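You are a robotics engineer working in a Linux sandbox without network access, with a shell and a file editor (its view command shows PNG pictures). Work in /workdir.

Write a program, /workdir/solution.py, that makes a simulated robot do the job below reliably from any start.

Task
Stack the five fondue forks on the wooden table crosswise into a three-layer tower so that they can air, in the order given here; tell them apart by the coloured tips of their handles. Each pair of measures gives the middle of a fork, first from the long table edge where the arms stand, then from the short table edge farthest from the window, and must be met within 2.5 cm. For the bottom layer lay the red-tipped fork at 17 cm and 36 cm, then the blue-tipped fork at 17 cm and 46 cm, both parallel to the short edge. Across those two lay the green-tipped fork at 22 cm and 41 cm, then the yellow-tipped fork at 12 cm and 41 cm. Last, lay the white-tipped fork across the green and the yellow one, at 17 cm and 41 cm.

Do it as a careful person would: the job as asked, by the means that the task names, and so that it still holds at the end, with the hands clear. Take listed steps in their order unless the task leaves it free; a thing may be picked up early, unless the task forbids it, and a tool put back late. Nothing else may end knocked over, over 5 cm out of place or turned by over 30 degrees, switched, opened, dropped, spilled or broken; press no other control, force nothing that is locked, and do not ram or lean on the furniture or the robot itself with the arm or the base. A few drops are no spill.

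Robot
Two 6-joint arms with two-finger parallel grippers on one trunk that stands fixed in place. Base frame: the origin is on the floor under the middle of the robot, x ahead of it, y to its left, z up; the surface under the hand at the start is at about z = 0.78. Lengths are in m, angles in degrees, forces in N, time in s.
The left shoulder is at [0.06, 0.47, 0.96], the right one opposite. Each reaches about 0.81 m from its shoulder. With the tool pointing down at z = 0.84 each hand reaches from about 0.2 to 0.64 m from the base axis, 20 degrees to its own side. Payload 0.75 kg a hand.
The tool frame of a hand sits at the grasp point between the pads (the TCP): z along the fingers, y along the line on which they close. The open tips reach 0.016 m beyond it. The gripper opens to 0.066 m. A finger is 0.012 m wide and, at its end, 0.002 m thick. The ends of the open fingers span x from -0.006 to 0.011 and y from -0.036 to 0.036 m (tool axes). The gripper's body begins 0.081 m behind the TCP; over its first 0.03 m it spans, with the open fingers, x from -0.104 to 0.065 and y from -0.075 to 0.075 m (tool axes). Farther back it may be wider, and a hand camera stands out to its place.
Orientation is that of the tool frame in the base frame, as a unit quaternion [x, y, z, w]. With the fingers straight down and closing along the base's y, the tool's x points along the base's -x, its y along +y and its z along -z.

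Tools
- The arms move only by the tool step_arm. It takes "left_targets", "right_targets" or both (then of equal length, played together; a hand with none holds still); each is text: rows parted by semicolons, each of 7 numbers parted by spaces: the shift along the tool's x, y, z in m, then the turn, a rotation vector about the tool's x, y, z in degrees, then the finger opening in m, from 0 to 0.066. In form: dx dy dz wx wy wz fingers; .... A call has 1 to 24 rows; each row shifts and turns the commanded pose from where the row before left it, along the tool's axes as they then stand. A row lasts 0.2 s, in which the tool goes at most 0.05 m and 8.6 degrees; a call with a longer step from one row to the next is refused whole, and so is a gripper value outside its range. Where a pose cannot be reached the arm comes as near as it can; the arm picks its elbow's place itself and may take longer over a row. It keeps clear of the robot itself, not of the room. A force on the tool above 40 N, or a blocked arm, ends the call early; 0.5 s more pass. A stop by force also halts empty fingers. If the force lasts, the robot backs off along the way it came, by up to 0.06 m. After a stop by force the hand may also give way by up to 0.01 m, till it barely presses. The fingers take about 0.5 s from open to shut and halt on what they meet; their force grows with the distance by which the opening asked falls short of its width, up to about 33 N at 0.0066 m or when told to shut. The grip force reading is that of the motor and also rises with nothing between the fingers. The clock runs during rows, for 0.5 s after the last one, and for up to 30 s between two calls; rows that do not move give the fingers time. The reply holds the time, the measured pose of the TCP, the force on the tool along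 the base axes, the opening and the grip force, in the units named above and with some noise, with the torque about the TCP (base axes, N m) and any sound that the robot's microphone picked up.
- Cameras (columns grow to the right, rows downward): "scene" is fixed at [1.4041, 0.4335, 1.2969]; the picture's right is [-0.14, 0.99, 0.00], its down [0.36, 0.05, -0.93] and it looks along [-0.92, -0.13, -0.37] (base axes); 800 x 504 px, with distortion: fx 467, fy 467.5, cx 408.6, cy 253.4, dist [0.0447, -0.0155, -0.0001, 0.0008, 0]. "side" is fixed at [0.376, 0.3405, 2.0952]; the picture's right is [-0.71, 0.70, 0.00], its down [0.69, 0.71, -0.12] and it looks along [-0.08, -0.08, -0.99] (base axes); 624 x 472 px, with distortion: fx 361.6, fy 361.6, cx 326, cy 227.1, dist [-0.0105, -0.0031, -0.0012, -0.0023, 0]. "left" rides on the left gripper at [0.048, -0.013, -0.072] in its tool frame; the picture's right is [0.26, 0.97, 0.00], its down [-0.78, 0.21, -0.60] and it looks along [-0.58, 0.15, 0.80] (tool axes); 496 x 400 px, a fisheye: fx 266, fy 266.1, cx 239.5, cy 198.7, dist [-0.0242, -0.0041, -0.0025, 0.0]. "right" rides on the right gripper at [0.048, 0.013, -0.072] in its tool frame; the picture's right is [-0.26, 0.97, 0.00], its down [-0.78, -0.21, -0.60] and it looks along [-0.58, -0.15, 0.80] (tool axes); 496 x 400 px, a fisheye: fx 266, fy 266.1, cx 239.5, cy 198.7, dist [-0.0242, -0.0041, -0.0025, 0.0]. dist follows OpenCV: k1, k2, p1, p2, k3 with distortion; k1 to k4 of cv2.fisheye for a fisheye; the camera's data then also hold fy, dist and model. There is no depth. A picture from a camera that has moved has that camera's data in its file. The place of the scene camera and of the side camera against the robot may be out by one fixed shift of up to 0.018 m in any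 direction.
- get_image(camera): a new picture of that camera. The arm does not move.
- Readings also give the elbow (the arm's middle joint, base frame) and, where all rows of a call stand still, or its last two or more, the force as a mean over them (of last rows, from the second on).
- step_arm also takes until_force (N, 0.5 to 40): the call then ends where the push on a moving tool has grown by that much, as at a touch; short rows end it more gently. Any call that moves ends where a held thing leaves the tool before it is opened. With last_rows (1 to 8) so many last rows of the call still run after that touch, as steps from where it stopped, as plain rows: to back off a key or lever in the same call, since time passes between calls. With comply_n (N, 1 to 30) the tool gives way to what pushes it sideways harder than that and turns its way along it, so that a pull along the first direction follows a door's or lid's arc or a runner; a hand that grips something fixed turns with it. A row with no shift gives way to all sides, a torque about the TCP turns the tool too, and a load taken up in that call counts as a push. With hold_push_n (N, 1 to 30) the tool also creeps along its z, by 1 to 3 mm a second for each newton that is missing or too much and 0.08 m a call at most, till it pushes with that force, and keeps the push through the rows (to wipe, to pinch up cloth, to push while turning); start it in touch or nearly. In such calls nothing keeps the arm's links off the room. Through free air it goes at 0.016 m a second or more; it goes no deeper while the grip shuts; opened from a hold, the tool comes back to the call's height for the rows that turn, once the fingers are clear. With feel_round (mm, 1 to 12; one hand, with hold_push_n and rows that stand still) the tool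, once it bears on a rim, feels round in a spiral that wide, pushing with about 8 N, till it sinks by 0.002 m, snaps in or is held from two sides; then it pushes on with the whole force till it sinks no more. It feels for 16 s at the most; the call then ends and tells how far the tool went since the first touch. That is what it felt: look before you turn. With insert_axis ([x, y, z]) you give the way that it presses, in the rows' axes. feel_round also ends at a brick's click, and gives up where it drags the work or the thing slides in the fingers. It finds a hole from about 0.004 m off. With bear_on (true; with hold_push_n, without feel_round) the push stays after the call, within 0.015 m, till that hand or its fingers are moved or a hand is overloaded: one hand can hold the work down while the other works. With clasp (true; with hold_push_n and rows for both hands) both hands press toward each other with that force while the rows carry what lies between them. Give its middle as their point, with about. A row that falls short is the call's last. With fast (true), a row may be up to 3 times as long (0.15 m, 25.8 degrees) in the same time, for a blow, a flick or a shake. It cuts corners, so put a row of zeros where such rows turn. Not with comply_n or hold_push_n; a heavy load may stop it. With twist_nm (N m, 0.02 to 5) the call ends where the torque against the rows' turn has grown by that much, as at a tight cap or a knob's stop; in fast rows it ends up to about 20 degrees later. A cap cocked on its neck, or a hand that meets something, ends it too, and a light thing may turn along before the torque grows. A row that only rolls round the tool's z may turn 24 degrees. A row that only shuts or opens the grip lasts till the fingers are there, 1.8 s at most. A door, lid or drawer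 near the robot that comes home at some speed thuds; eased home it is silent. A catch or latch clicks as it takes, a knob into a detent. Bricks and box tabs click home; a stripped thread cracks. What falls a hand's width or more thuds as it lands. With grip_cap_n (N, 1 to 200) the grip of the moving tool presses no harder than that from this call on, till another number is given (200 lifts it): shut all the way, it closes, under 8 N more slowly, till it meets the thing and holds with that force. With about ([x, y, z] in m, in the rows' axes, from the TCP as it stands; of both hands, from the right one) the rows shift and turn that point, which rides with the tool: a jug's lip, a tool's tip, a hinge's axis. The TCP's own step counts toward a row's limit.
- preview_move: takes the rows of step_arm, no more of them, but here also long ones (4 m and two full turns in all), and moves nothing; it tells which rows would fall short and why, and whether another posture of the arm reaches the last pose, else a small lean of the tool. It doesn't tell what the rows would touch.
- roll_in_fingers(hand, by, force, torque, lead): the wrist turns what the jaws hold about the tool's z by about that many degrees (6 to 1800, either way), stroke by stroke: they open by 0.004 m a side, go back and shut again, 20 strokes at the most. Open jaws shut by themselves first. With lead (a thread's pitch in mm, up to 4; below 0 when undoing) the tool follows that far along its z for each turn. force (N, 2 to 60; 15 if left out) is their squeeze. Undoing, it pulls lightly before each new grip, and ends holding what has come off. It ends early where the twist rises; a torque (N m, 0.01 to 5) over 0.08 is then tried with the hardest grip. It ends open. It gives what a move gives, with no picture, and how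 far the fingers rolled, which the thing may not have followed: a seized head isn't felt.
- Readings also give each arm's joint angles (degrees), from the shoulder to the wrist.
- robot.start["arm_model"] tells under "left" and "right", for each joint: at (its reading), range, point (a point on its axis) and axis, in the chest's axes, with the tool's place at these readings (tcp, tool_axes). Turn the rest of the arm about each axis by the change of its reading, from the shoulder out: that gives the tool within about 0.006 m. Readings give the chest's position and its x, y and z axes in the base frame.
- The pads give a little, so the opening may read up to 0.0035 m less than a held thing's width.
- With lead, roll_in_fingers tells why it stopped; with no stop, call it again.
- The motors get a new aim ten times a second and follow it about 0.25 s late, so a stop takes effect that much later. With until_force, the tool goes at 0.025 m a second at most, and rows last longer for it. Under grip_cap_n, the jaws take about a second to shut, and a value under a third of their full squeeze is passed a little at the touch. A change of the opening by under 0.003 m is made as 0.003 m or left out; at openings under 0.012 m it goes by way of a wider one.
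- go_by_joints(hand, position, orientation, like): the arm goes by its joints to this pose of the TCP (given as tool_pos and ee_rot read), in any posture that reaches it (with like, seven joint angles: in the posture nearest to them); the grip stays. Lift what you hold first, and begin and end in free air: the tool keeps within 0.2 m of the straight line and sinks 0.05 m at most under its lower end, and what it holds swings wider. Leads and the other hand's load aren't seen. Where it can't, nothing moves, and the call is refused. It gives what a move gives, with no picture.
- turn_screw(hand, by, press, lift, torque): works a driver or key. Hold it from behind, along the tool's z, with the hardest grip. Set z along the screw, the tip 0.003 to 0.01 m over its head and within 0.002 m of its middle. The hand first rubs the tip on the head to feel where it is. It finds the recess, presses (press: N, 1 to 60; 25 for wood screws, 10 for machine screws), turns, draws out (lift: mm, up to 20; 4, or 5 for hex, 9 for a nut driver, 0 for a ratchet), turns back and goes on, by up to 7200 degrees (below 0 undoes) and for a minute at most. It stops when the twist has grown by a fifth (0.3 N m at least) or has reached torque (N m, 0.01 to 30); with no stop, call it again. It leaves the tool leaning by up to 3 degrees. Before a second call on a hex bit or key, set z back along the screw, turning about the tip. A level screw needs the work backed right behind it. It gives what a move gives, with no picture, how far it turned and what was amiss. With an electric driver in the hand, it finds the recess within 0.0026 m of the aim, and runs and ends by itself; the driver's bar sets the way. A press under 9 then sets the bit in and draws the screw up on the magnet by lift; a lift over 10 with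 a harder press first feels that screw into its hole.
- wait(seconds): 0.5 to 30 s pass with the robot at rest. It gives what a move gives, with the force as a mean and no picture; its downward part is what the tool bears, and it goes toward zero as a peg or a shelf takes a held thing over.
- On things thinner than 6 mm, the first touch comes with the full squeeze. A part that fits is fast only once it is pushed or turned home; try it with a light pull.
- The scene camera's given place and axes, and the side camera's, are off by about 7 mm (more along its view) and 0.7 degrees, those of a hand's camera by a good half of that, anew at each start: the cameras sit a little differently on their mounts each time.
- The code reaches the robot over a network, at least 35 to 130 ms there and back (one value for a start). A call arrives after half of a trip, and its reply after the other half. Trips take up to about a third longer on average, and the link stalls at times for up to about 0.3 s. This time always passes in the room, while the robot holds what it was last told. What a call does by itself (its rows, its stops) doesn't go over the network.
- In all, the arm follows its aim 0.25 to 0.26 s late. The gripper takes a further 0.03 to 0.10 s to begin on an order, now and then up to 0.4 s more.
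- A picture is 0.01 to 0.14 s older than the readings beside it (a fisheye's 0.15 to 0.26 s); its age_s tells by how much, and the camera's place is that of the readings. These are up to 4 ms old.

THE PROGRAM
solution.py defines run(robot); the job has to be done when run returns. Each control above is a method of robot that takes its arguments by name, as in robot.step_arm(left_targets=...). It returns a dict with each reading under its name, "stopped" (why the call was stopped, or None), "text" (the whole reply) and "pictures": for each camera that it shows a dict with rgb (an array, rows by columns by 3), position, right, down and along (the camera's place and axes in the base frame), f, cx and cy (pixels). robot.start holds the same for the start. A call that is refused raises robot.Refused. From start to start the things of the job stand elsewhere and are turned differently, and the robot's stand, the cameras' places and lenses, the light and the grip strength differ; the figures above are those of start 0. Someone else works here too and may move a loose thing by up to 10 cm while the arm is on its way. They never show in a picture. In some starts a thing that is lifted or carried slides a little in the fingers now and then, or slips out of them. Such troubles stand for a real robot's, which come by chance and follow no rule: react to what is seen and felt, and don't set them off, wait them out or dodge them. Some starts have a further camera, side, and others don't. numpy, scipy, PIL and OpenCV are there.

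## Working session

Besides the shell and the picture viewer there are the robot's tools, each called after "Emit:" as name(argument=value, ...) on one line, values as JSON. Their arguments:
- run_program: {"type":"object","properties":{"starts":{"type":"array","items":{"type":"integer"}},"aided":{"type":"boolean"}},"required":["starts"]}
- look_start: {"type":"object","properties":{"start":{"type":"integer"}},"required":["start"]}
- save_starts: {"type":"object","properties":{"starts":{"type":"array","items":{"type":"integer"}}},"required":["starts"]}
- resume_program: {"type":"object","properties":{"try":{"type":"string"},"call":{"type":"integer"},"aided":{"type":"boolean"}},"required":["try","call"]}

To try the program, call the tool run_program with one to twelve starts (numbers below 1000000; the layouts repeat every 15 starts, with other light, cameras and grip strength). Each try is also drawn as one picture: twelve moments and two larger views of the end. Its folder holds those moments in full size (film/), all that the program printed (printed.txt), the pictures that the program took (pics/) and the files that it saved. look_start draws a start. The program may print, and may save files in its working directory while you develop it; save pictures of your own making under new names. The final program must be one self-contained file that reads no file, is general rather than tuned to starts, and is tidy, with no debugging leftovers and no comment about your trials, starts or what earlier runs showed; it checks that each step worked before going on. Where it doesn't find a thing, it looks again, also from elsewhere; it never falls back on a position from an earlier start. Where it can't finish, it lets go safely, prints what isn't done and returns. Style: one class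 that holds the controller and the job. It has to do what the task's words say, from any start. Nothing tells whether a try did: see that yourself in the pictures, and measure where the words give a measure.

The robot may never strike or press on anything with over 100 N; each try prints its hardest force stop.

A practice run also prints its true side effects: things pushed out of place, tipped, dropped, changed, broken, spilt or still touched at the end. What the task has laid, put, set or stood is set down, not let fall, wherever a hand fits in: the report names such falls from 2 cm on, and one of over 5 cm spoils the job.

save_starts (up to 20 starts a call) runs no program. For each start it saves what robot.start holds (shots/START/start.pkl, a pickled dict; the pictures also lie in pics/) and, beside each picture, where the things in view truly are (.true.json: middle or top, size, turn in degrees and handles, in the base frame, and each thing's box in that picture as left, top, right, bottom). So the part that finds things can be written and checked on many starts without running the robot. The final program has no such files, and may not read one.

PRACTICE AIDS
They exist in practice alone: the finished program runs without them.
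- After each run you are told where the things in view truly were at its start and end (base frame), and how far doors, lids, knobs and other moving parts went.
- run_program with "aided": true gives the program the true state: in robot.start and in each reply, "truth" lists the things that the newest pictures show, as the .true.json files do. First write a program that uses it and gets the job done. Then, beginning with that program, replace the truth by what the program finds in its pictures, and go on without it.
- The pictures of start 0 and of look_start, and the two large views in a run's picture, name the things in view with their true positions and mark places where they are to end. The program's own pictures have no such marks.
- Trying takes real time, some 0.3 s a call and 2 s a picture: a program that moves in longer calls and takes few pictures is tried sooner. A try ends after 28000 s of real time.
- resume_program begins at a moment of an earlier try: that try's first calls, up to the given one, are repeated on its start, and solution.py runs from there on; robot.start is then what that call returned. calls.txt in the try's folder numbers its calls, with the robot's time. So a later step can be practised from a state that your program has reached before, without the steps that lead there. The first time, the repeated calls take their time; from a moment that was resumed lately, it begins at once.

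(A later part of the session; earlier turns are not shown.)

```bash
cd /workdir; ls; ls dev; wc dev/main.py; cat dev/main.py
```

```text
dev
pics
runs
shots
solution.py
start0
v
a1.py
a2.py
a3.py
a4.py
a5.py
a6.py
a7.py
a8.py
a9.py
aided1.py
bench.pkl
bench.py
cache
common.py
det.py
det2.py
dets.pkl
exp_roll.py
fing.pkl
fing.py
fing2.py
fing3.py
inject.py
main.py
main_v1.py
main_v2.py
main_v3.py
main_v4.py
main_v5.py
mont.py
offline.py
pics.py
plot.py
posefit.py
replay.py
runs.txt
score.py
show.py
sites.pkl
slides.py
stats.pkl
stats.py
t1.py
t10.py
t11.py
t12.py
t13.py
t14.py
t15.py
t2.py
t3.py
t4.py
t5.py
t6.py
t7.py
t8.py
t9.py
tail.py
tail0.py
tips.pkl
trace.py
  825  4909 43486 dev/main.py
"""Stack five fondue forks crosswise into a three-layer tower on the wooden table.

The hand cameras measure the table's edges, which gives the goals and also the
error of each arm's joint readings. Each fork is then found by its handle and
coloured tip, taken under the camera's eye, laid by touch and checked in a picture.

A hand's pose is [x, y, z, yaw, roll, pitch] of the point between its fingertips;
yaw points from a held fork's handle to its tines. Lengths in m, angles in degrees.
"""
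from itertools import product
from types import SimpleNamespace

import cv2
import numpy as np
from scipy import ndimage
from scipy.optimize import least_squares
from scipy.spatial.transform import Rotation

# The steps in their order: distance from the long edge and from the short edge,
# direction against the short edge, and the height at which the handle comes to lie.
STEPS = {
    "red": (0.17, 0.36, 0, 0.005),
    "blue": (0.17, 0.46, 0, 0.005),
    "green": (0.22, 0.41, 90, 0.009),
    "yellow": (0.12, 0.41, 90, 0.015),
    "white": (0.17, 0.41, 0, 0.019),
}
ORDER = list(STEPS)
TABLE = 0.78
ROUNDING = 0.003  # seen from above the table, its rounded edges lie this far in

# A fork: places along it from its middle, and the handle's radius.
TIP_END, HANDLE_BACK, HANDLE_FRONT, GRIP = -0.12, -0.108, -0.032, -0.07
GRIPS = (GRIP, -0.055, -0.085, -0.042, -0.097)
RADIUS = 0.005
LYING = TABLE + RADIUS
# Tips against the table's wood, as log(R/G) and log(B/G), and the scatter of each.
TINTS = {
    "red": ((0.72, 0.12), (0.32, 0.25)),
    "blue": ((-0.39, 0.68), (0.25, 0.27)),
    "green": ((-0.45, -0.27), (0.25, 0.30)),
    "yellow": ((0.05, -0.78), (0.26, 0.48)),
    "white": ((-0.14, 0.33), (0.15, 0.19)),
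}

# The robot. Points of the hand are in the tool frame.
SHOULDER = {"left": np.array([0.06, 0.47, 0.96]), "right": np.array([0.06, -0.47, 0.96])}
PARK = {"left": np.array([0.32, 0.36, 1.0, 0, 0, 0]), "right": np.array([0.32, -0.36, 1.0, 0, 0, 0])}
# Where each hand sees all tips of the tower: from the two edges, height, yaw, roll and pitch.
OVERVIEW = {"left": (0.10, 0.40, 0.16, 90, 0, 30), "right": (0.08, 0.34, 0.14, 90, 10, 0)}
DOWN = Rotation.from_quat([0, 1, 0, 0])
PAD = np.array([0.002, 0, 0.011])
WRIST = np.array([0, 0, -0.2])
BODY = np.array([[x, y, -0.081] for x in (-0.104, 0.065) for y in (-0.075, 0.075)])
EASY_REACH, FULL_REACH = 0.54, 0.583
PLATFORM_FRONT = 0.2
CLEAR_DEPTH = 0.385  # farther in from the long edge, tall things stand on the table
WIDE = 0.066
CARRY = 0.885        # high enough for tines that hang down to pass over the tower
JOINT_DOUBT = np.array([1.5, 1.5, 0.01, 1.5, 3.0, 3.0, 4.0])
# One finger as its camera sees it (y from the inner face): its outline near the tip,
# and the hulls of its blade and its knuckle.
OUTLINE = np.array([[-0.0065, 0, -0.0105], [-0.0016, 0, 0.0157], [0.0088, 0, 0.0158], [0.016, 0.0212, -0.0255]])
BLADE = np.array([[-0.0016, 0, 0.0157], [0.0088, 0, 0.0158], [0.0088, 0.002, 0.0158], [0.0195, 0.03, -0.042],
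                  [-0.0165, 0, -0.064], [0.017, 0, -0.03], [0, 0.05, -0.075], [-0.0165, 0, -0.075]])
KNUCKLE = np.array([[0.0163 + 0.0112 * np.cos(a), y, -0.05 + 0.0112 * np.sin(a)]
                    for a in np.radians(range(0, 360, 30)) for y in (0, 0.026)]
                   + [[-0.007, 0.048, -0.06], [-0.01, 0, -0.07], [-0.01, 0.048, -0.07]])


class ForkTower:
    """The controller of both arms, the vision and the job."""

    def __init__(self, robot):
        self.robot = robot
        self.state = robot.start
        self.model = robot.start["arm_model"]
        self.chest = np.array(robot.start["chest position"])
        self.offsets = {hand: np.zeros(7) for hand in SHOULDER}
        self.command = {hand: self.reading(hand) for hand in SHOULDER}
        self.opening = dict.fromkeys(SHOULDER, WIDE)
        self.mount = {hand: self.find_mount(hand, robot.start["pictures"][hand]) for hand in SHOULDER}
        self.hand = None                          # the hand at work; the other is parked
        self.table = np.array([0.25, -0.45, 0.0])  # corner and direction, till measured
        self.surveys = []
        self.forks = {}
        self.level = dict.fromkeys(ORDER, LYING)  # how high each handle lies
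        self.origins = {}                         # where each laid fork was taken from
        self.hard_to_see = set()                  # forks that lie still but don't show from above
        self.blocked = []                         # where the fingers met something on their way down
        self.laid = 0

    # ------------------------------------------------------------------ geometry

    @staticmethod
    def along(yaw):
        return np.array([np.cos(np.radians(yaw)), np.sin(np.radians(yaw)), 0.0])

    @staticmethod
    def bearing(vector):
        return np.degrees(np.arctan2(vector[1], vector[0]))

    @staticmethod
    def wrap(angle):
        return (angle + 180) % 360 - 180

    @staticmethod
    def turn(pose):
        return Rotation.from_euler("ZXY", pose[..., 3:], degrees=True) * DOWN

    def as_pose(self, hand, pad, turn):
        """The pose with its yaw counted the way that the wrist can turn."""
        yaw, roll, pitch = (turn * DOWN.inv()).as_euler("ZXY", degrees=True)
        heading = self.bearing(pad + turn.apply(WRIST - PAD) - SHOULDER[hand])
        return np.r_[pad, heading + self.wrap(yaw - heading), roll, pitch]

    def on_table(self, from_long, from_short, z, yaw=0):
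        """A fork's place, or a hand's, measured from the table's two edges."""
        x, y, skew = self.table
        middle = [x, y, z] + from_long * self.along(skew) + from_short * self.along(skew + 90)
        return SimpleNamespace(middle=middle, yaw=yaw + skew)

    def goal(self, colour):
        from_long, from_short, yaw, height = STEPS[colour]
        return self.on_table(from_long, from_short, TABLE + height, yaw)

    def spine(self, fork):
        return fork.middle + np.linspace(TIP_END, -TIP_END, 41)[:, None] * self.along(fork.yaw)

    def gap(self, points, fork):
        """The least distance, seen from above, from these points to a fork."""
        return np.linalg.norm((np.atleast_2d(points)[:, None] - self.spine(fork))[..., :2], axis=2).min()

    def near(self, fork, place, distance, angle):
        return (np.linalg.norm((fork.middle - place.middle)[:2]) < distance
                and abs(self.wrap(fork.yaw - place.yaw)) < angle)

    # ------------------------------------------------------------------ arms

    def chain(self, hand, joints):
        """How far these joint angles turn and shift the tool from the arm model's posture."""
        model = self.model[hand]
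        turns = Rotation.from_rotvec(np.radians(joints - model["at"])[:, None] * model["axis"]).as_matrix()
        turn, shift = np.eye(3), np.zeros(3)
        for step, point in zip(turns, model["point"] + self.chest):
            turn, shift = turn @ step, shift + turn @ (point - step @ point)
        return turn, shift

    def error(self, hand, joints):
        """The turn and shift that take the hand from where it is read to where it is."""
        read_turn, read_shift = self.chain(hand, joints)
        true_turn, true_shift = self.chain(hand, joints + self.offsets[hand])
        turn = true_turn @ read_turn.T
        return turn, true_shift - turn @ read_shift

    def joints(self, hand):
        return np.array(self.state[hand + "_joint angles"])

    def push(self, hand):
        return self.state[hand + "_ft_force"][2]

    def reading(self, hand):
        turn = Rotation.from_quat(self.state[hand + "_ee_rot"])
        return self.as_pose(hand, self.state[hand + "_tool_pos"] + turn.apply(PAD), turn)

    def pose(self, hand):
        read = self.reading(hand)
        turn, shift = self.error(hand, self.joints(hand))
        return self.as_pose(hand, turn @ read[:3] + shift, Rotation.from_matrix(turn) * self.turn(read))

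    def aim(self, hand, goal):
        """The command that would bring a frictionless arm to this pose."""
        turn, _ = self.error(hand, self.joints(hand))
        pad = goal[:3] + (self.reading(hand) - self.pose(hand))[:3]
        return self.as_pose(hand, pad, Rotation.from_matrix(turn.T) * self.turn(goal))

    def drive(self, hand, command, opening=None, step=0.03):
        """Takes the commanded pose straight to a new one, as far as the arm reaches, and lets it come to rest."""
        if opening is not None:
            self.opening[hand] = opening
        way = command - self.command[hand]
        count = int(max(np.linalg.norm(way[:3]) / step, np.linalg.norm(way[3:]) / 7)) + 1
        poses = np.vstack([np.linspace(self.command[hand], command, count + 1), command, command])
        turns = self.turn(poses)
        arms = poses[1:, :3] + turns[1:].apply(WRIST - PAD) - SHOULDER[hand]
        spare = np.sqrt((FULL_REACH ** 2 - arms[:, 2:] ** 2) / np.sum(arms[:, :2] ** 2, axis=1, keepdims=True))
        poses[1:, :2] += arms[:, :2] * np.minimum(spare - 1, 0)
        shifts = turns[:-1].inv().apply(np.diff(poses[:, :3] - turns.apply(PAD), axis=0))
        twists = (turns[:-1].inv() * turns[1:]).as_rotvec(degrees=True)
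        rows = [" ".join(f"{v:.6f}" for v in (*shift, *twist, self.opening[hand]))
                for shift, twist in zip(shifts, twists)]
        for first in range(0, len(rows), 24):
            self.state = self.robot.step_arm(**{hand + "_targets": ";".join(rows[first:first + 24])})
            if self.state["stopped"]:
                self.command[hand] = self.reading(hand)
                raise InterruptedError(self.state["stopped"])
            if "out of reach" in self.state["text"]:
                self.state = self.robot.wait(seconds=0.5)
                self.command[hand] = self.reading(hand)
                return
        self.command[hand] = poses[-1]

    def fingers(self, hand, opening):
        self.drive(hand, self.command[hand], opening)

    def nudge(self, hand, way, step=0.01):
        self.drive(hand, self.command[hand] + np.pad(way, (0, 6 - len(way))), step=step)

    def settle(self, hand, goal, within=0.002):
        """Works off what friction leaves between the hand and a nearby pose."""
        slack = np.array([0.03, 0.03, 0.035, 6, 6, 6])
        for _ in range(5):
            miss = goal - self.pose(hand)
            miss[3] = self.wrap(miss[3])
            if 0 < miss[2] < 0.01:  # a little low does no harm on the way down
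                miss[2] = 0
            if np.linalg.norm(miss[:3]) < within and np.linalg.norm(miss[3:]) < 1.5:
                return
            aim = self.aim(hand, goal)
            way = np.clip(self.command[hand] + miss, aim - slack, aim + slack) - self.command[hand]
            self.nudge(hand, way * 0.03 / max(-way[2], 0.03), step=0.015)
            if self.push(hand) > 14:
                self.blocked.append(self.pose(hand)[:2])
                raise InterruptedError("the hand met something on its way down")

    def rise(self, hand, height):
        """Goes straight up till the fingertips are at this height."""
        for _ in range(3):
            short = height - self.pose(hand)[2]
            if short < 0.008:
                return
            self.nudge(hand, [0, 0, short], step=0.015)

    def lower(self, hand, goal):
        """Sinks in short steps to this pose or to a touch; tells how far above it that ended."""
        pressed, friction = 0.0, np.inf
        for _ in range(16):
            miss = goal - self.pose(hand)
            above = -miss[2]
            if above < -0.002 or pressed > (0.002 if above < 0.005 else 0.012):
                break
            sink = np.clip(above - 0.004, 0.003, 0.01)
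            slack = self.push(hand) < 2.5  # the joints' friction has yet to be overcome
            self.nudge(hand, [*(miss[:2] * (above > 0.012)), -sink], step=0.004)
            lost = sink - above + self.pose(hand)[2] - goal[2]
            friction = min(friction, max(self.push(hand), 6))
            if self.push(hand) > friction + 7:
                pressed += lost
                break
            pressed = 0.0 if slack or lost < sink / 2 else pressed + lost
        self.nudge(hand, [0, 0, pressed + 0.005])
        return self.pose(hand)[2] - goal[2]

    def travel(self, hand, goal):
        """Takes an empty hand to a pose above the things, once the other has made room."""
        if self.hand not in (None, hand):
            self.travel(self.hand, PARK[self.hand])
        self.hand = hand
        self.rise(hand, TABLE + 0.07)
        self.drive(hand, self.aim(hand, goal), WIDE, step=0.04)

    def holds(self, hand):
        return self.opening[hand] == 0 and self.state[hand + "_opening"] > 0.0015

    def strain(self, hand, poses):
        """What each pose costs in lean, stretch and nearness to tall things; infinite where it can't be taken."""
        turns = self.turn(poses)
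        reach = np.linalg.norm(poses[:, :3] + turns.apply(WRIST - PAD) - SHOULDER[hand], axis=1)
        body = poses[:, :1] + turns.as_matrix()[:, 0] @ (BODY - PAD).T
        cost = (poses[:, 4] / 10) ** 2 + (poses[:, 5] / 8) ** 2 + (np.maximum(reach - EASY_REACH, 0) / 0.02) ** 2
        cost += 5000 * np.maximum(body.max(axis=1) - self.table[0] - CLEAR_DEPTH, 0)
        return np.where((reach < FULL_REACH - 0.005) & (body.min(axis=1) > PLATFORM_FRONT), cost, np.inf)

    def route(self, source, target, grip=GRIP):
        """The easiest way for one hand to bring a fork from one place to another."""
        rolls, pitches = np.meshgrid(np.arange(-22, 23, 2.0), np.arange(-20, 25, 2.0))
        best = SimpleNamespace(cost=np.inf)
        for hand in SHOULDER:
            poses, costs = [], []
            for place, dislike in ((source, 20), (target, 0)):
                pad = place.middle + grip * self.along(place.yaw)
                pose = np.c_[np.tile([*pad, place.yaw], (rolls.size, 1)), rolls.ravel(), pitches.ravel()]
                cost = self.strain(hand, pose).reshape(rolls.shape) + dislike * (abs(rolls) > 12)
                poses.append(pose.reshape(*rolls.shape, 6)[np.arange(len(cost)), cost.argmin(axis=1)])
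                costs.append(cost.min(axis=1))
            total = costs[0] + costs[1]
            if total.min() < best.cost:
                pick, place = (pose[total.argmin()] for pose in poses)
                best = SimpleNamespace(cost=total.min(), hand=hand, grip=grip, pick=pick, place=place)
< truncated lines 360-593 >
...our of the tip that lies before this row of a handle's strip, and the doubt in it."""
        def tint(first, last, columns=slice(20, 29)):
            return strip[max(end + first, 0):max(end + last, 1), columns].mean(axis=(0, 1))

        tip, handle = tint(-8, -3), tint(8, 18)
        beside, beside_beyond = (np.fmax(tint(*rows, slice(0, 6)), tint(*rows, slice(-6, None)))
                                 for rows in ((-8, -3), (-30, -19)))
        rims = np.minimum(tint(-8, -3, slice(18, 21)), tint(-8, -3, slice(28, 31)))
        shaft_goes_on = tint(-30, -19)[1] > beside_beyond[1] + 0.08
        possible = {
            "red": tip[0] > handle[0] + 0.2,
            "blue": tip[2] < 0.05,
            "green": True,
            "yellow": tip[2] > handle[2] + 0.4,
            "white": tip[2] > max(handle[2] + 0.6, beside[2] + 0.03) and rims[1] > 0.15 and not shaft_goes_on,
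        }
        doubts = {colour: np.nan_to_num(np.linalg.norm((tip[:2] - mean) / scatter), nan=9)
                  for colour, (mean, scatter) in TINTS.items() if possible[colour]}
        colour = min(doubts, key=doubts.get)
        return colour, doubts[colour] if self.brownness(handle) > 0.12 else 9

    def handles(self, view, z=LYING):
        """The handles with a coloured tip in a view, the likeliest first."""
        found, traced = [], []
        for point, yaw in self.bars(view, z):
            if any(np.linalg.norm(point - spine, axis=1).min() < 0.007 for spine in traced):
                continue
            bar = self.trace(view, point, yaw)
            if bar is None:
                continue
            traced.append(np.linspace(*bar.ends, 30))
            readings = []
            for strip, first, ends in ((bar.strip, bar.first, bar.ends),
                                       (bar.strip[::-1], len(bar.strip) - 1 - bar.last, bar.ends[::-1])):
                colour, doubt = self.tip_colour(strip, first)
                rank = doubt + abs(np.linalg.norm(ends[1] - ends[0]) - (HANDLE_FRONT - HANDLE_BACK)) / 0.03
                rays = ends - view.eye
                readings.append(SimpleNamespace(colour=colour, doubt=doubt, rank=rank, eye=view.eye, rays=rays))
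            handle = min(readings, key=lambda reading: (reading.doubt > 1, reading.colour == "white", reading.doubt))
            if handle.doubt < 1:
                found.append(handle)
        return sorted(found, key=lambda handle: handle.rank)

    def fork_at(self, handle, z):
        """Where a fork lies if its handle is at this height; None if the handle is too long for that."""
        back, front = self.cast(handle.eye, handle.rays, z)
        yaw = self.bearing(front - back)
        ahead = self.along(yaw)
        slants = handle.rays @ ahead / np.linalg.norm(np.cross(handle.rays, ahead), axis=1)
        middle = back - (RADIUS * slants[0] + HANDLE_BACK) * ahead
        excess = (front - middle) @ ahead - RADIUS * abs(slants[1]) - HANDLE_FRONT
        return SimpleNamespace(middle=middle, yaw=yaw) if excess < 0.022 else None

    def note(self, view):
        """Takes the forks in a view into the record; gives their colours."""
        seen = set()
        for handle in self.handles(view):
            colour = handle.colour
            fork, known = self.fork_at(handle, self.level[colour]), self.forks.get(colour)
            if colour in seen or fork is None or min(fork.middle[:2] - self.table[:2]) < 0.01:
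                continue
            if known is None or self.near(fork, known, 0.14, 181):
                self.forks[colour] = fork
                seen.add(colour)
        return seen

    def view_from(self, hand, pose):
        self.travel(hand, np.array(pose, float))
        return self.note(self.look(hand))

    def search(self, colour):
        """Looks over the table for a fork, first around where it last was."""
        known = self.forks.pop(colour, None)
        last = (known or self.goal(colour)).middle
        outlooks = [(hand, [x, side * y, 0.98, yaw, 0, 15])
                    for hand, side in (("left", 1), ("right", -1))
                    for x, y, yaw in ((0.36, 0.04, 0), (0.36, 0.2, 0), (0.36, 0.36, 0),
                                      (0.42, 0.1, -70 * side), (0.46, 0.26, -70 * side), (0.5, 0.42, -70 * side))]
        for hand, pose in sorted(outlooks, key=lambda outlook: np.linalg.norm(outlook[1][:2] - last[:2])):
            if colour in self.view_from(hand, pose):
                return
        raise RuntimeError(f"the {colour}-tipped fork was not found")

    # ------------------------------------------------------------------ handling forks

    def backed(self, pose, distance):
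        return np.r_[pose[:3] - self.turn(pose).apply([0, 0, distance]), pose[3:]]

    def grips(self, colour):
        """The places on a fork's handle that are clearest of other things, the usual one first."""
        def clearance(grip):
            pad = self.forks[colour].middle + grip * self.along(self.forks[colour].yaw)
            return min([0.018] + [np.linalg.norm(pad[:2] - spot) / 3 for spot in self.blocked]
                       + [self.gap(pad, fork) for other, fork in self.forks.items() if other != colour])

        return [grip for grip in GRIPS if clearance(grip) == max(map(clearance, GRIPS))]

    def room(self, colour, pose):
        """How wide the fingers may open here without meeting another fork."""
        gaps = [self.gap(pose[:3], fork) for other, fork in self.forks.items()
                if other != colour and abs(np.sin(np.radians(fork.yaw - pose[3]))) < 0.9]
        return float(np.clip(min(gaps, default=1) - 0.003, 0.02, 0.034))

    def in_hand(self, hand, colour):
        """Where along the held fork the fingers are, if its tip is in view."""
        pose = self.pose(hand)
        for handle in self.handles(self.look(hand), pose[2]):
            fork = self.fork_at(handle, pose[2])
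            if handle.colour == colour and fork and self.gap(pose[:3], fork) < 0.008:
                return (pose[:3] - fork.middle) @ self.along(fork.yaw)
        return None

    def approach(self, colour, route):
        """Comes down over a fork with two looks; gives the pose to grip it, or None if it lies elsewhere."""
        hand, pick = route.hand, route.pick.copy()
        for distance in (0.1, 0.035):
            expected = self.forks[colour]
            outlook = self.backed(pick, distance)
            outlook[:3] += (GRIP - 0.005 - route.grip) * self.along(pick[3])
            if distance > 0.05:
                self.travel(hand, outlook)
            else:
                self.settle(hand, outlook, 0.004)
            if colour not in self.note(self.look(hand)) | self.hard_to_see:
                self.search(colour)
                if self.near(self.forks[colour], expected, 0.012, 6):
                    self.hard_to_see.add(colour)
                return None
            fork = self.forks[colour]
            if not self.near(fork, expected, 0.02, 10):
                return None
            pick[:4] = *(fork.middle + route.grip * self.along(fork.yaw)), fork.yaw
        self.hard_to_see.discard(colour)
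        return pick

    def take(self, colour, route):
        """Picks a fork up; False if it is no longer where the route has it or the fingers miss it."""
        hand, pick = route.hand, self.approach(colour, route)
        if pick is None:
            return False
        self.level[colour] = LYING
        self.fingers(hand, self.room(colour, pick))
        self.settle(hand, self.backed(pick, 0.02))
        pick[2] = max(pick[2] - 0.004, LYING)
        above = self.lower(hand, pick)
        if above > 0.016:
            return False
        if above > 0.004:  # a leaning hand stands on one fingertip and gets lower as it closes
            self.fingers(hand, 0.014)
            self.lower(hand, pick)
        self.fingers(hand, 0)
        if self.holds(hand):
            self.rise(hand, CARRY)
        if not self.holds(hand):
            self.fingers(hand, 0.02)
        return self.holds(hand)

    def release(self, hand, opening):
        self.fingers(hand, opening)
        self.rise(hand, self.pose(hand)[2] + 0.035)

    def put(self, colour, route, target):
        """Carries the held fork to a place and sets it down there."""
        hand, place = route.hand, route.place.copy()
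        self.forks[colour] = target
        across = self.aim(hand, place)
        across[2] = self.command[hand][2]
        self.drive(hand, across, step=0.025)
        if not self.holds(hand):
            raise InterruptedError("the fork left the fingers")
        grip = self.in_hand(hand, colour)
        if grip is not None:
            place[:3] = target.middle + grip * self.along(target.yaw)
        above = place + [0, 0, 0.018, 0, 0, 0]
        self.drive(hand, self.aim(hand, above), step=0.01)
        self.settle(hand, above)
        self.lower(hand, place)
        self.level[colour] = target.middle[2]
        self.release(hand, self.room(colour, place))

    def let_go(self):
        """Sets down what the hand still holds, where it is, and opens the fingers."""
        hand = self.hand
        if self.holds(hand):
            self.lower(hand, np.r_[self.pose(hand)[:2], LYING, self.pose(hand)[3:]])
        if self.opening[hand] == 0:
            self.release(hand, 0.024)

    def recover(self, colour):
        """After a move was cut short, a fork that was in the fingers is expected under them."""
        if self.opening[self.hand] == 0:
            x, y, _, yaw, *_ = self.pose(self.hand)
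            self.forks[colour] = SimpleNamespace(middle=[x, y, LYING] - GRIP * self.along(yaw), yaw=yaw)
        self.let_go()

    def bareness(self, place):
        """The share of the ground under a fork at this place that has been seen to be bare wood."""
        ground = self.spine(place)[:, None] + np.outer([-0.015, 0, 0.015], self.along(place.yaw + 90)) - [0, 0, RADIUS]
        return np.any([self.is_wood(self.sample(view, ground)) for view in self.surveys], axis=0).mean()

    def free_place(self, colour, clear_of_tower):
        """A bare place to which a fork can be brought now, and from which it can go on to its goal."""
        fork, goal, grips = self.forks[colour], self.goal(colour), self.grips(colour)
        others = [known for other, known in self.forks.items() if other != colour]
        others += [self.goal(other) for other in ORDER] * clear_of_tower
        origin = self.origins.get(colour)
        choices = []
        if clear_of_tower and origin and all(self.gap(self.spine(origin), other) > 0.02 for other in others):
            choices.append((-10, origin))
        for yaw, from_long, from_short in product((0, 90), np.arange(0.11, 0.28, 0.04), np.arange(0.12, 0.95, 0.02)):
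            place = self.on_table(from_long, from_short, LYING, yaw)
            if all(self.gap(self.spine(place), other) > 0.04 for other in others):
                cost = 200 * (1 - self.bareness(place)) + 10 * np.linalg.norm(place.middle - fork.middle)
                choices.append((cost + 10 * (yaw != STEPS[colour][2]), place))
        best = (np.inf, None, None)
        for cost, place in sorted(choices, key=lambda choice: choice[0]):
            for order, grip in enumerate(grips):
                if cost + 4 * order < best[0]:
                    route = self.route(fork, place, grip)
                    total = cost + 4 * order + route.cost + min(self.route(place, goal).cost, 30)
                    if total < best[0]:
                        best = (total, route, place)
        if best[1] is None:
            raise RuntimeError(f"the {colour}-tipped fork is out of reach")
        return best[1:]

    # ------------------------------------------------------------------ the job

    def in_the_way(self, colour):
        """A later fork that has to make room first, the topmost."""
        spine = self.spine(self.goal(colour))
        for other in reversed(ORDER[self.laid + 1:]):
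            if self.level[other] > LYING or self.gap(spine, self.forks[other]) < 0.015:
                return other
        return None

    def in_place(self, colour, seen):
        """Whether a laid fork is at its goal; it is looked at from near if the overview left a doubt."""
        goal = self.goal(colour)
        if colour in seen and self.near(self.forks[colour], goal, 0.012, 5):
            return True
        route = self.route(goal, goal)
        if colour not in self.view_from(route.hand, self.backed(route.place, 0.1)):
            self.search(colour)
        return self.near(self.forks[colour], goal, 0.017, 9)

    def inspect(self):
        """Looks at the forks laid so far and counts back to the first that is not in its place."""
        if self.laid:
            from_long, from_short, height, yaw, *lean = OVERVIEW[self.hand]
            place = self.on_table(from_long, from_short, TABLE + height, yaw)
            seen = self.view_from(self.hand, [*place.middle, place.yaw, *lean])
            self.laid = next((index for index in range(self.laid) if not self.in_place(ORDER[index], seen)), self.laid)

    def advance(self):
        """Does one move towards the tower: lays the next fork, hands it over or clears its way."""
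        for colour in ORDER:
            if colour not in self.forks:
                self.search(colour)
        due = ORDER[self.laid]
        colour = self.in_the_way(due) or due
        target = self.goal(colour)
        route = self.route(self.forks[colour], target, self.grips(colour)[0])
        final = colour == due and route.cost < 15 and route.grip <= GRIP
        if not final:
            route, target = self.free_place(colour, clear_of_tower=colour != due)
        try:
            if not self.take(colour, route):
                return
            if final:
                self.origins[colour] = self.forks[colour]
            self.put(colour, route, target)
            self.laid += final
        except InterruptedError as stop:
            print(f"Stopped with the {colour}-tipped fork: {stop}")
            self.recover(colour)
        self.inspect()

    def withdraw(self):
        """Sets down whatever is still held and takes the hand away from the table."""
        try:
            self.let_go()
            self.travel(self.hand, PARK[self.hand])
        except (InterruptedError, self.robot.Refused) as reason:
            print(f"The hand could not be parked ({reason}).")

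    def run(self):
        try:
            self.measure_table()
            for _ in range(30):
                self.advance()
                if self.laid == len(ORDER):
                    print("The tower stands.")
                    break
            else:
                raise RuntimeError("too many moves failed")
        except (RuntimeError, InterruptedError, self.robot.Refused) as reason:
            print(f"Not done ({reason}); not laid: {', '.join(ORDER[self.laid:])}.")
        self.withdraw()


def run(robot):
    ForkTower(robot).run()
```

```bash
cd /workdir; sed -n 285,530p dev/main.py
```

```text
                costs.append(cost.min(axis=1))
            total = costs[0] + costs[1]
            if total.min() < best.cost:
                pick, place = (pose[total.argmin()] for pose in poses)
                best = SimpleNamespace(cost=total.min(), hand=hand, grip=grip, pick=pick, place=place)
        return best

    # ------------------------------------------------------------------ cameras

    @staticmethod
    def project(picture, points):
        """Where points, given in a fisheye camera's axes, lie in its picture."""
        off_axis = np.hypot(points[..., 0], points[..., 1]) + 1e-9
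        angle = np.arctan2(off_axis, points[..., 2])
        bent = angle * np.polyval([*picture["dist"][3::-1], 1], angle ** 2)
        flat = points[..., :2] * (bent / off_axis)[..., None]
        return (flat * [picture["f"], picture["fy"]] + [picture["cx"], picture["cy"]]).astype(np.float32)

    @staticmethod
    def axes(picture):
        return Rotation.from_matrix(np.array([picture[k] for k in ("right", "down", "along")]).T).as_matrix()

    def both_fingers(self, hand, points):
        spread = points + [0, self.state[hand + "_opening"] / 2, 0]
        return np.stack([spread * [1, -1, 1], spread])

    def find_mount(self, hand, picture):
        """The camera's axes and place on the hand, the place set right by the fingers' outline."""
        tool = Rotation.from_quat(self.state[hand + "_ee_rot"]).as_matrix()
        axes = tool.T @ self.axes(picture)
        given = tool.T @ (np.array(picture["position"]) - self.state[hand + "_tool_pos"])
        spans = (np.linspace(0, 0.95, 12), np.linspace(0.15, 0.85, 8), np.linspace(0.04, 0.7, 14))
        edge, ahead = (self.both_fingers(hand, np.vstack(
            [a + (span + extra)[:, None] * (b - a) for a, b, span in zip(OUTLINE, OUTLINE[1:], spans)]))
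            for extra in (0, 0.01))
        tangent = self.project(picture, (ahead - given) @ axes) - self.project(picture, (edge - given) @ axes)
        outward = tangent[..., ::-1] * [[[-1, 1]], [[1, -1]]] / np.linalg.norm(tangent, axis=2, keepdims=True)
        light = cv2.GaussianBlur(picture["rgb"][..., 0].astype(np.float32), (0, 0), 1.0) + 25
        place = given
        for pitch, count, width, image in ((0.0015, 12, 3, np.log(light)), (0.0005, 5, 1.5, light),
                                           (0.0002, 4, 1, light)):
            trials = place + pitch * (np.indices([2 * count + 1] * 3).reshape(3, -1).T - count)
            pixels = self.project(picture, (edge - trials[:, None, None]) @ axes)
            outer, inner = (ndimage.map_coordinates(image, (pixels + side * outward).T[::-1], order=1, mode="nearest")
                            for side in (width, -width))
            place = trials[(outer - inner).mean(axis=(0, 1)).argmax()]
        return SimpleNamespace(axes=axes, place=place, shift=place - given)

    def look(self, hand):
        """A hand camera's picture as tints against the wood, with the fingers blanked."""
        picture = self.robot.get_image(camera=hand)["pictures"][hand]
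        mount = self.mount[hand]
        rgb = cv2.GaussianBlur(picture["rgb"].astype(np.float32), (0, 0), 0.6)
        hidden = np.zeros(rgb.shape[:2], np.uint8)
        for hull in (*self.both_fingers(hand, BLADE), *self.both_fingers(hand, KNUCKLE)):
            pixels = self.project(picture, (hull - mount.place) @ mount.axes)
            cv2.fillConvexPoly(hidden, cv2.convexHull(pixels.round().astype(np.int32)), 1)
        rows, columns = np.indices(hidden.shape)
        shown = cv2.dilate(hidden, np.ones((5, 5), np.uint8)) == 0
        shown &= np.hypot(columns - picture["cx"], rows - picture["cy"]) < 1.04 * picture["f"]
        red, green, blue = np.log(rgb + 12).transpose(2, 0, 1)
        warmth = rgb[..., 0] - rgb[..., 2]
        tints = np.dstack([red - green, blue - green, green, warmth])
        wood = np.median(tints[shown & (warmth >= np.percentile(warmth[shown], 60))], axis=0)
        tints[..., :3] -= wood[:3]
        tints[..., 3] /= wood[3]
        tints[~shown] = np.nan
        axes = self.axes(picture)
        return self.locate(SimpleNamespace(
            hand=hand, picture=picture, tints=tints, joints=self.joints(hand), pad=self.reading(hand)[:3],
            read_axes=axes, read_eye=picture["position"] + axes @ mount.axes.T @ mount.shift))

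    def locate(self, view):
        """Gives a view its camera's true place, as far as the arm's error is known."""
        turn, shift = self.error(view.hand, view.joints)
        view.axes, view.eye = turn @ view.read_axes, turn @ view.read_eye + shift
        view.stray = turn @ view.pad + shift - view.pad
        return view

    def sample(self, view, points):
        """The tints at a grid of points; NaN where hidden or seen too aslant."""
        rays = points - view.eye
        pixels = self.project(view.picture, rays @ view.axes)
        tints = cv2.remap(view.tints, pixels, None, cv2.INTER_LINEAR, borderValue=[np.nan] * 4)
        tints[np.hypot(rays[..., 0], rays[..., 1]) > -2 * rays[..., 2]] = np.nan
        return tints

    @staticmethod
    def is_wood(tints):
        return (abs(tints[..., 0]) < 0.13) & (abs(tints[..., 1]) < 0.17) & (tints[..., 2] > -1.3)

    @staticmethod
    def brownness(tints):
        """Like a handle: redder than the table, whatever gloss or shade lies on it; 0 where hidden."""
        return np.nan_to_num(tints @ np.float32([1, 0.4, -0.02, 0])).clip(-0.05, 0.4)

    @staticmethod
    def cast(eye, rays, z):
        return eye + rays * ((z - eye[2]) / rays[..., 2:])

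    # ------------------------------------------------------------------ the table

    def edge_rays(self, view, edge, window):
        """Camera rays to the long (0) or short (1) edge, sought this far around where it is thought to be."""
        inward, lengthwise = self.along(self.table[2] + 90 * edge), self.along(self.table[2] + 90 - 90 * edge)
        stations, depths = np.arange(-window, 1.0, 0.004), np.arange(-window, window, 0.0005)
        grid = [*self.table[:2], TABLE] + stations[:, None, None] * lengthwise + depths[:, None] * inward
        warmth = self.sample(view, grid)[..., 3]
        outside, inside = np.fmax.accumulate(warmth, axis=1)[:, :-16], warmth[:, 16:]
        steps = np.nan_to_num((warmth[:, 11:-5] - warmth[:, 5:-11]) * ((inside > 0.4) & (outside < 0.6 * inside)))
        rows = np.flatnonzero(steps.max(axis=1) > 0.2)
        columns = steps[rows].argmax(axis=1) + 8
        best = np.zeros(len(rows), bool)
        for slope in np.arange(-0.4, 0.4, 0.006) if len(rows) else ():
            across = depths[columns] - slope * stations[rows]
            agree = abs(across - across[:, None]) < 0.0015
            best = max(best, agree[agree.sum(axis=1).argmax()], key=np.sum)
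        best &= best.sum() >= 10
        return (grid[rows[best], columns[best]] - view.eye) @ view.axes

    def edge_misfit(self, view, edge):
        """How far a view's edge points lie from the table's edge, against what a picture can tell."""
        points = self.cast(view.eye, view.edges[edge] @ view.axes.T, TABLE)
        off = (points - [*self.table[:2], 0]) @ self.along(self.table[2] + 90 * edge) - ROUNDING
        blur = 0.004 * np.sum((points - view.eye) ** 2, axis=1) / (view.eye[2] - TABLE)
        return off / blur / np.sqrt(max(len(points), 1))

    def adjust(self):
        """Fits the table's corner and direction and the joints' offsets to the edges seen, less any false one."""
        def misfit(values):
            self.table, self.offsets = values[:3], {"left": values[3:10], "right": values[10:]}
            terms = [[self.table[2] / 1.5], *(offsets / JOINT_DOUBT for offsets in self.offsets.values())]
            for view in self.surveys:
                terms.append(self.locate(view).stray / [0.008, 0.008, 0.004])
                terms += [self.edge_misfit(view, edge) for edge in (0, 1)]
            return np.concatenate(terms)

        start = np.r_[self.table, self.offsets["left"], self.offsets["right"]]
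        misfit(least_squares(misfit, start, x_scale=np.r_[0.01, 0.01, np.ones(15)]).x)
        worst, view, edge = max(((np.linalg.norm(self.edge_misfit(view, edge)), view, edge)
                                 for view in self.surveys for edge in (0, 1)), key=lambda entry: entry[0])
        if worst > 5:
            view.edges[edge] = np.zeros((0, 3))
            self.adjust()

    def survey(self, hand, pose, window):
        """Looks at the table's edges from a pose; tells which of the two showed."""
        self.travel(hand, np.array(pose, float))
        view = self.look(hand)
        view.edges = [self.edge_rays(view, edge, window) for edge in (0, 1)]
        self.surveys.append(view)
        self.adjust()
        return [len(rays) > 0 for rays in view.edges]

    def measure_table(self):
        """Measures the corner away from the window, which is on the robot's right."""
        self.travel("left", PARK["left"])
        for pose in ((0.37, -0.42, 1.0, 90, 0, 15), (0.40, -0.50, 1.05, 70, 0, 20), (0.42, -0.32, 1.05, 45, 0, 20)):
            if all(self.survey("right", pose, 0.2)):
                break
        else:
            raise RuntimeError("the table's corner was not found")
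        for hand, from_long, from_short, height, yaw, pitch in (
                ("right", 0.10, 0.06, 0.09, 90, 10), ("right", 0.13, 0.02, 0.08, 0, 0),
                ("right", 0.16, 0.30, 0.22, 90, 10), ("right", 0.09, 0.38, 0.08, 90, 0),
                ("left", 0.13, 0.70, 0.22, 0, 20), ("left", 0.09, 0.68, 0.08, 80, 0),
                ("left", 0.16, 0.56, 0.22, 80, 10), ("left", 0.09, 0.52, 0.08, 80, 0)):
            place = self.on_table(from_long, from_short, TABLE + height, yaw)
            self.survey(hand, [max(place.middle[0], 0.3), *place.middle[1:], place.yaw, 0, pitch], 0.05)
        for hand, edge in (("right", 0), ("right", 1), ("left", 0)):
            if sum(view.hand == hand and len(view.edges[edge]) > 0 for view in self.surveys) < 2:
                raise RuntimeError("the table's edges could not be measured")
        for view in sorted(self.surveys, key=lambda view: -view.eye[2]):
            self.note(view)

    # ------------------------------------------------------------------ finding forks

    def bars(self, view, z):
        """Points and directions where a brown bar of a handle's width lies at this height, the plainest first."""
        reach = min(0.36, 2 * (view.eye[2] - z))
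        span = np.arange(-reach, reach, 0.002)
        grid = np.dstack(np.meshgrid(view.eye[0] + span, view.eye[1] + span, z, indexing="ij"))
        tints = self.sample(view, grid)
        layers = cv2.GaussianBlur(np.dstack([self.brownness(tints), np.isfinite(tints[..., 0])]), (0, 0), 0.7)
        best, yaws = np.zeros((2, *grid.shape[:2]))
        for yaw in range(0, 180, 6):
            dx, dy, _ = self.along(yaw)
            line = np.zeros((17, 17), np.float32)
            line[tuple(np.rint(8 + np.outer([dx, dy], np.linspace(-7, 7, 29))).astype(int))] = 1
            total, shown = cv2.split(cv2.filter2D(layers, -1, line / line.sum()))
            mean = np.where(shown > 0.3, total / (shown + 1e-3), 1)
            flanks = [cv2.warpAffine(mean, np.float32([[1, 0, side * dx], [0, 1, -side * dy]]), mean.shape,
                                     borderValue=1) for side in (5.5, -5.5)]
            score = np.where(shown > 0.9, mean - np.maximum(*flanks), 0)
            yaws[score > best], best = yaw, np.maximum(best, score)
        peaks = np.argwhere((best == ndimage.maximum_filter(best, 9)) & (best > 0.1))
        return [(grid[i, j], yaws[i, j]) for i, j in sorted(peaks, key=lambda peak: -best[tuple(peak)])[:30]]

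    def trace(self, view, point, yaw):
        """Fits a handle's two sides to a bar and follows it to its ends; None if it is no handle."""
        lengths, widths = np.arange(-130, 131) * 0.001, np.arange(-24, 25) * 0.0005
        core = abs(lengths) < 0.014
        run = np.flatnonzero(abs(lengths) < 0.025)
        for swing in (14, 4, 0):
            ahead, aside = self.along(yaw), self.along(yaw + 90)
            strip = self.sample(view, point + lengths[:, None, None] * ahead + widths[:, None] * aside)
            half = RADIUS * np.hypot(1, (point - view.eye) @ aside / (point - view.eye)[2])
            if swing < 14:
                brown = self.brownness(strip)
                ground = ndimage.median_filter(brown[:, abs(widths) > 0.009].mean(axis=1).clip(0), 31)
                relief = np.percentile(brown[:, abs(widths) < 0.004], 65, axis=1) - ground
                if np.median(relief[core]) < 0.08:
                    return None
                high = np.median(relief[(abs(lengths) < 0.04) & (relief > 0.06)])
                redness = np.nan_to_num(strip[:, 20:29].mean(axis=1) @ [1, 0, 0.2, 0])
                redness -= np.median(redness[core])
                red_tip = redness > max(0.2, redness[abs(lengths) < 0.07].max() / 2)
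                runs, _ = ndimage.label(ndimage.binary_closing(relief > high / 2, np.ones(5)) & ~red_tip)
                if not runs[core].any():
                    return None
                run = np.flatnonzero(runs == np.bincount(runs[core])[1:].argmax() + 1)
                if not 26 <= len(run) <= 105:
                    return None
            if swing:
                slopes = ndimage.gaussian_filter1d(strip[run], 1, axis=1, order=1)
                sharp = np.nan_to_num(np.linalg.norm(slopes * [1, 0.5, 0.3, 0], axis=2))
                halfway = lengths[run].mean()
                turns, shifts = np.meshgrid(np.linspace(-swing, swing, 29), np.linspace(-0.004, 0.004, 25))
                lines = shifts[..., None] + np.radians(turns)[..., None] * (lengths[run] - halfway)
                rows = np.broadcast_to(np.arange(len(run)), lines.shape)
                sides = [ndimage.map_coordinates(sharp, [rows, 24 + (lines + side) / 0.0005], order=1)
                         for side in (half, -half)]
                best = np.sqrt(sides).sum(axis=(0, 3)).argmax()
                point, yaw = point + halfway * ahead + shifts.flat[best] * aside, yaw + turns.flat[best]
        return SimpleNamespace(strip=strip, first=run[0], last=run[-1], yaw=yaw,
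                               ends=point + lengths[run[[0, -1]], None] * ahead)

    def tip_colour(self, strip, end):
        """The colour of the tip that lies before this row of a handle's strip, and the doubt in it."""
        def tint(first, last, columns=slice(20, 29)):
            return strip[max(end + first, 0):max(end + last, 1), columns].mean(axis=(0, 1))

        tip, handle = tint(-8, -3), tint(8, 18)
        beside, beside_beyond = (np.fmax(tint(*rows, slice(0, 6)), tint(*rows, slice(-6, None)))
                                 for rows in ((-8, -3), (-30, -19)))
        rims = np.minimum(tint(-8, -3, slice(18, 21)), tint(-8, -3, slice(28, 31)))
```

```bash
cd /workdir; cat dev/exp_roll.py; cat dev/t14.py; cat dev/t15.py; cat dev/tail0.py; cat dev/tail.py; ls runs | tail -20; cat dev/runs.txt
```

```text
# ---- development only: roll experiments
def _state(self, hand, colour):
    f = self.forks[colour]
    tr = [t for t in self.robot.get_image(camera=hand)['truth'] if 'fork' in t['name']]
    t = min(tr, key=lambda t: np.linalg.norm(np.subtract(t['centre'], f.middle)))
    return t
def _run(self):
    self.measure_table()
    for colour in ORDER:
        if colour not in self.forks: self.search(colour)
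    for colour in ('white', 'yellow'):
        side = 1 if colour == 'white' else -1
        for k, (press, offset) in enumerate([(0.006, 0), (0.010, 0), (0.006, 0.002), (0.010, 0.002), (0.006, -0.002), (0.003, 0), (0.006, 0), (0.010, 0)]):
            if k == 4: side = -side
            pick = None
            while pick is None:
                route = self.route(self.forks[colour], self.forks[colour], -0.055)
                pick = self.approach(colour, route)
            h = route.hand; t0 = _state(self, h, colour)
            aside = side * self.along(pick[3] + 90) * (-1 if colour == 'yellow' else 1)
            top = pick.copy(); top[2] += 0.010; top[:3] += offset * aside
            try:
                self.fingers(h, 0); self.settle(h, top + [0, 0, 0.015, 0, 0, 0]); above = self.lower(h, top); p0 = self.pose(h)
                self.nudge(h, [0, 0, -press]); f0 = self.push(h); log = []
                for _ in range(3):
                    self.nudge(h, 0.009 * aside, step=0.003); t = _state(self, h, colour); p = self.pose(h)
                    log.append('%.0f/%.1f/F%.0f:%d,%.0f' % ((p - p0)[:3] @ aside * 1000, (p - p0)[2] * 1000, self.push(h), t['tilt'], np.subtract(t['centre'], t0['centre']) @ aside * 1000))
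                self.rise(h, 0.82)
            except InterruptedError as e:
                print('stop', e); self.rise(h, 0.83); continue
            t = _state(self, h, colour)
            print(colour[0], press, offset, 'off %.1f above %.1f F%.0f' % ((p0[:3] - t0['centre']) @ aside * 1000, above * 1000, f0), *log, '|', t0['tilt'], '->', t['tilt'], 'yaw', t['yaw'])
    self.withdraw()
ForkTower.run = _run
from bench import *
out=[]
for a in sys.argv[1:]:
    run,k,c=a.split(':'); run=run[:3]+'_start'+run[3:]; T,V=cached(run); v=V[int(k)-1]; view=viewof(T,v.h,v.p,v.rd)
    c=[x for x in COL if x[0]==c][0]; H=HH(T,view,v); t=v.forks[c]
    f=T.fork_at(H[c],t['centre'][2]) if c in H else NS(middle=np.array(t['centre']),yaw=t['yaw'])
    al,sd=T.along(f.yaw),T.along(f.yaw+90)
    g=f.middle+np.arange(-0.125,0.13,0.0002)[None,:,None]*al+np.arange(0.012,-0.0121,0.0002*-1)[:,None,None]*sd
    im=cv2.remap(v.p['rgb'],T.project(v.p,(g-view.eye)@view.axes),None,cv2.INTER_CUBIC); im[60,::8]=(0,255,255)
    e=view.eye-f.middle
    cv2.putText(im,'%s tilt %d side %.3f up %.3f'%(a,t['tilt'],e@sd,e[2]),(5,14),0,0.5,(0,0,255),1); out.append(im)
cv2.imwrite('/workdir/v/o.png',np.vstack(out)[...,::-1])
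# when does a fork change its face?
from bench import *
import glob
from trace import P
for d in sorted(sum((glob.glob(f'/workdir/runs/{a}*') for a in sys.argv[1:]),[])):
    run=os.path.basename(d); L=load(run); last,c=initial(int(run.split('start')[1])); face=dict.fromkeys(COL,0); hist=[]; prev=dict(last)
    for e in L[1:]:
        if e[0]=='step_arm': r=e[3]; h=list(e[2])[0].split('_')[0]
        if e[0]=='leave': pose=e[3]['pose']
        if e[0]=='truth':
            assign(last,e[2])
            for k in COL:
                f=round(last[k]['tilt']/90)
                if f!=face[k]:
                    face[k]=f; print(run,k,r['time_s'],e[1][1:],P(pose[h]),r[h+'_opening'],'now',last[k]['centre'],last[k]['tilt'],'was',prev[k]['centre'],prev[k]['tilt'],'hand was',was)
            prev=dict(last); was=P(pose[h])
    print(run,[last[k].get('foot_top_z') for k in COL]) if any(face.values()) else 0


# ---- development only
import pickle as _pickle, time as _time
class _Proxy:
    def __init__(s, robot):
        s.r = robot; s.start = robot.start; s.Refused = robot.Refused; s.log = [('start', robot.start)]; s.stack = []
    def __getattr__(s, name):
        def call(**kw):
            r = getattr(s.r, name)(**kw)
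            s.log.append((name, list(s.stack), kw, r)); return r
        return call
def _wrap(name):
    f = getattr(ForkTower, name)
    def g(self, *a, **k):
        px = self.robot; px.stack.append(name)
        px.log.append(('enter', list(px.stack), [x for x in a if isinstance(x, (str, float, int, np.ndarray, list, tuple))]))
        try:
            r = f(self, *a, **k)
            px.log.append(('leave', list(px.stack), None if name == 'look' else r, dict(table=np.array(self.table), offsets=dict(self.offsets), forks=dict(self.forks), laid=self.laid, pose={h: self.pose(h) for h in SHOULDER}, command=dict(self.command))))
            if name in ('put', 'fingers', 'take', 'in_hand', 'settle') and px.stack[1:2] != ['survey'] and not (name == 'settle' and 'take' in px.stack) and 'truth' in px.start and _EXTRA:
                px.log.append(('truth', list(px.stack), px.r.get_image(camera=self.hand)['truth']))
            return r
        finally:
            px.stack.pop()
    setattr(ForkTower, name, g)
for _n in 'measure_table survey take put lower settle rise inspect search recover free_place in_hand note advance fingers drive release travel'.split(): _wrap(_n)
_EXTRA = False
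def run(robot):
    px = _Proxy(robot)
    try:
        ForkTower(px).run()
    finally:
        _pickle.dump(px.log, open('log.pkl', 'wb'))


# ---- development only
import pickle as _pickle, time as _time
class _Proxy:
    def __init__(s, robot):
        s.r = robot; s.start = robot.start; s.Refused = robot.Refused; s.log = [('start', robot.start)]; s.stack = []
    def __getattr__(s, name):
        def call(**kw):
            r = getattr(s.r, name)(**kw)
            s.log.append((name, list(s.stack), kw, r)); return r
        return call
def _wrap(name):
    f = getattr(ForkTower, name)
    def g(self, *a, **k):
        px = self.robot; px.stack.append(name)
        px.log.append(('enter', list(px.stack), [x for x in a if isinstance(x, (str, float, int, np.ndarray, list, tuple))]))
        try:
            r = f(self, *a, **k)
            px.log.append(('leave', list(px.stack), None if name == 'look' else r, dict(table=np.array(self.table), offsets=dict(self.offsets), forks=dict(self.forks), laid=self.laid, pose={h: self.pose(h) for h in SHOULDER}, command=dict(self.command))))
            if name in ('put', 'fingers', 'take', 'in_hand', 'settle') and px.stack[1:2] != ['survey'] and not (name == 'settle' and 'take' in px.stack) and 'truth' in px.start and _EXTRA:
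                px.log.append(('truth', list(px.stack), px.r.get_image(camera=self.hand)['truth']))
            return r
        finally:
            px.stack.pop()
    setattr(ForkTower, name, g)
for _n in 'measure_table survey take put lower settle rise inspect search recover free_place in_hand note advance fingers drive release travel'.split(): _wrap(_n)
_EXTRA = True
def run(robot):
    px = _Proxy(robot)
    try:
        ForkTower(px).run()
    finally:
        _pickle.dump(px.log, open('log.pkl', 'wb'))
007_start7
007_start8
008_start18
008_start21
008_start22
008_start26
009_start13
009_start30
009_start31
009_start32
009_start33
009_start34
009_start35
009_start36
009_start38
009_start39
009_start41
009_start7
010_start45
010_start54
004_start0 004_start3 005_start9 006_start0 006_start3 006_start9
007_start1
007_start10
007_start11
007_start12
007_start13
007_start14
007_start2
007_start4
007_start5
007_start6
007_start7
007_start8
```

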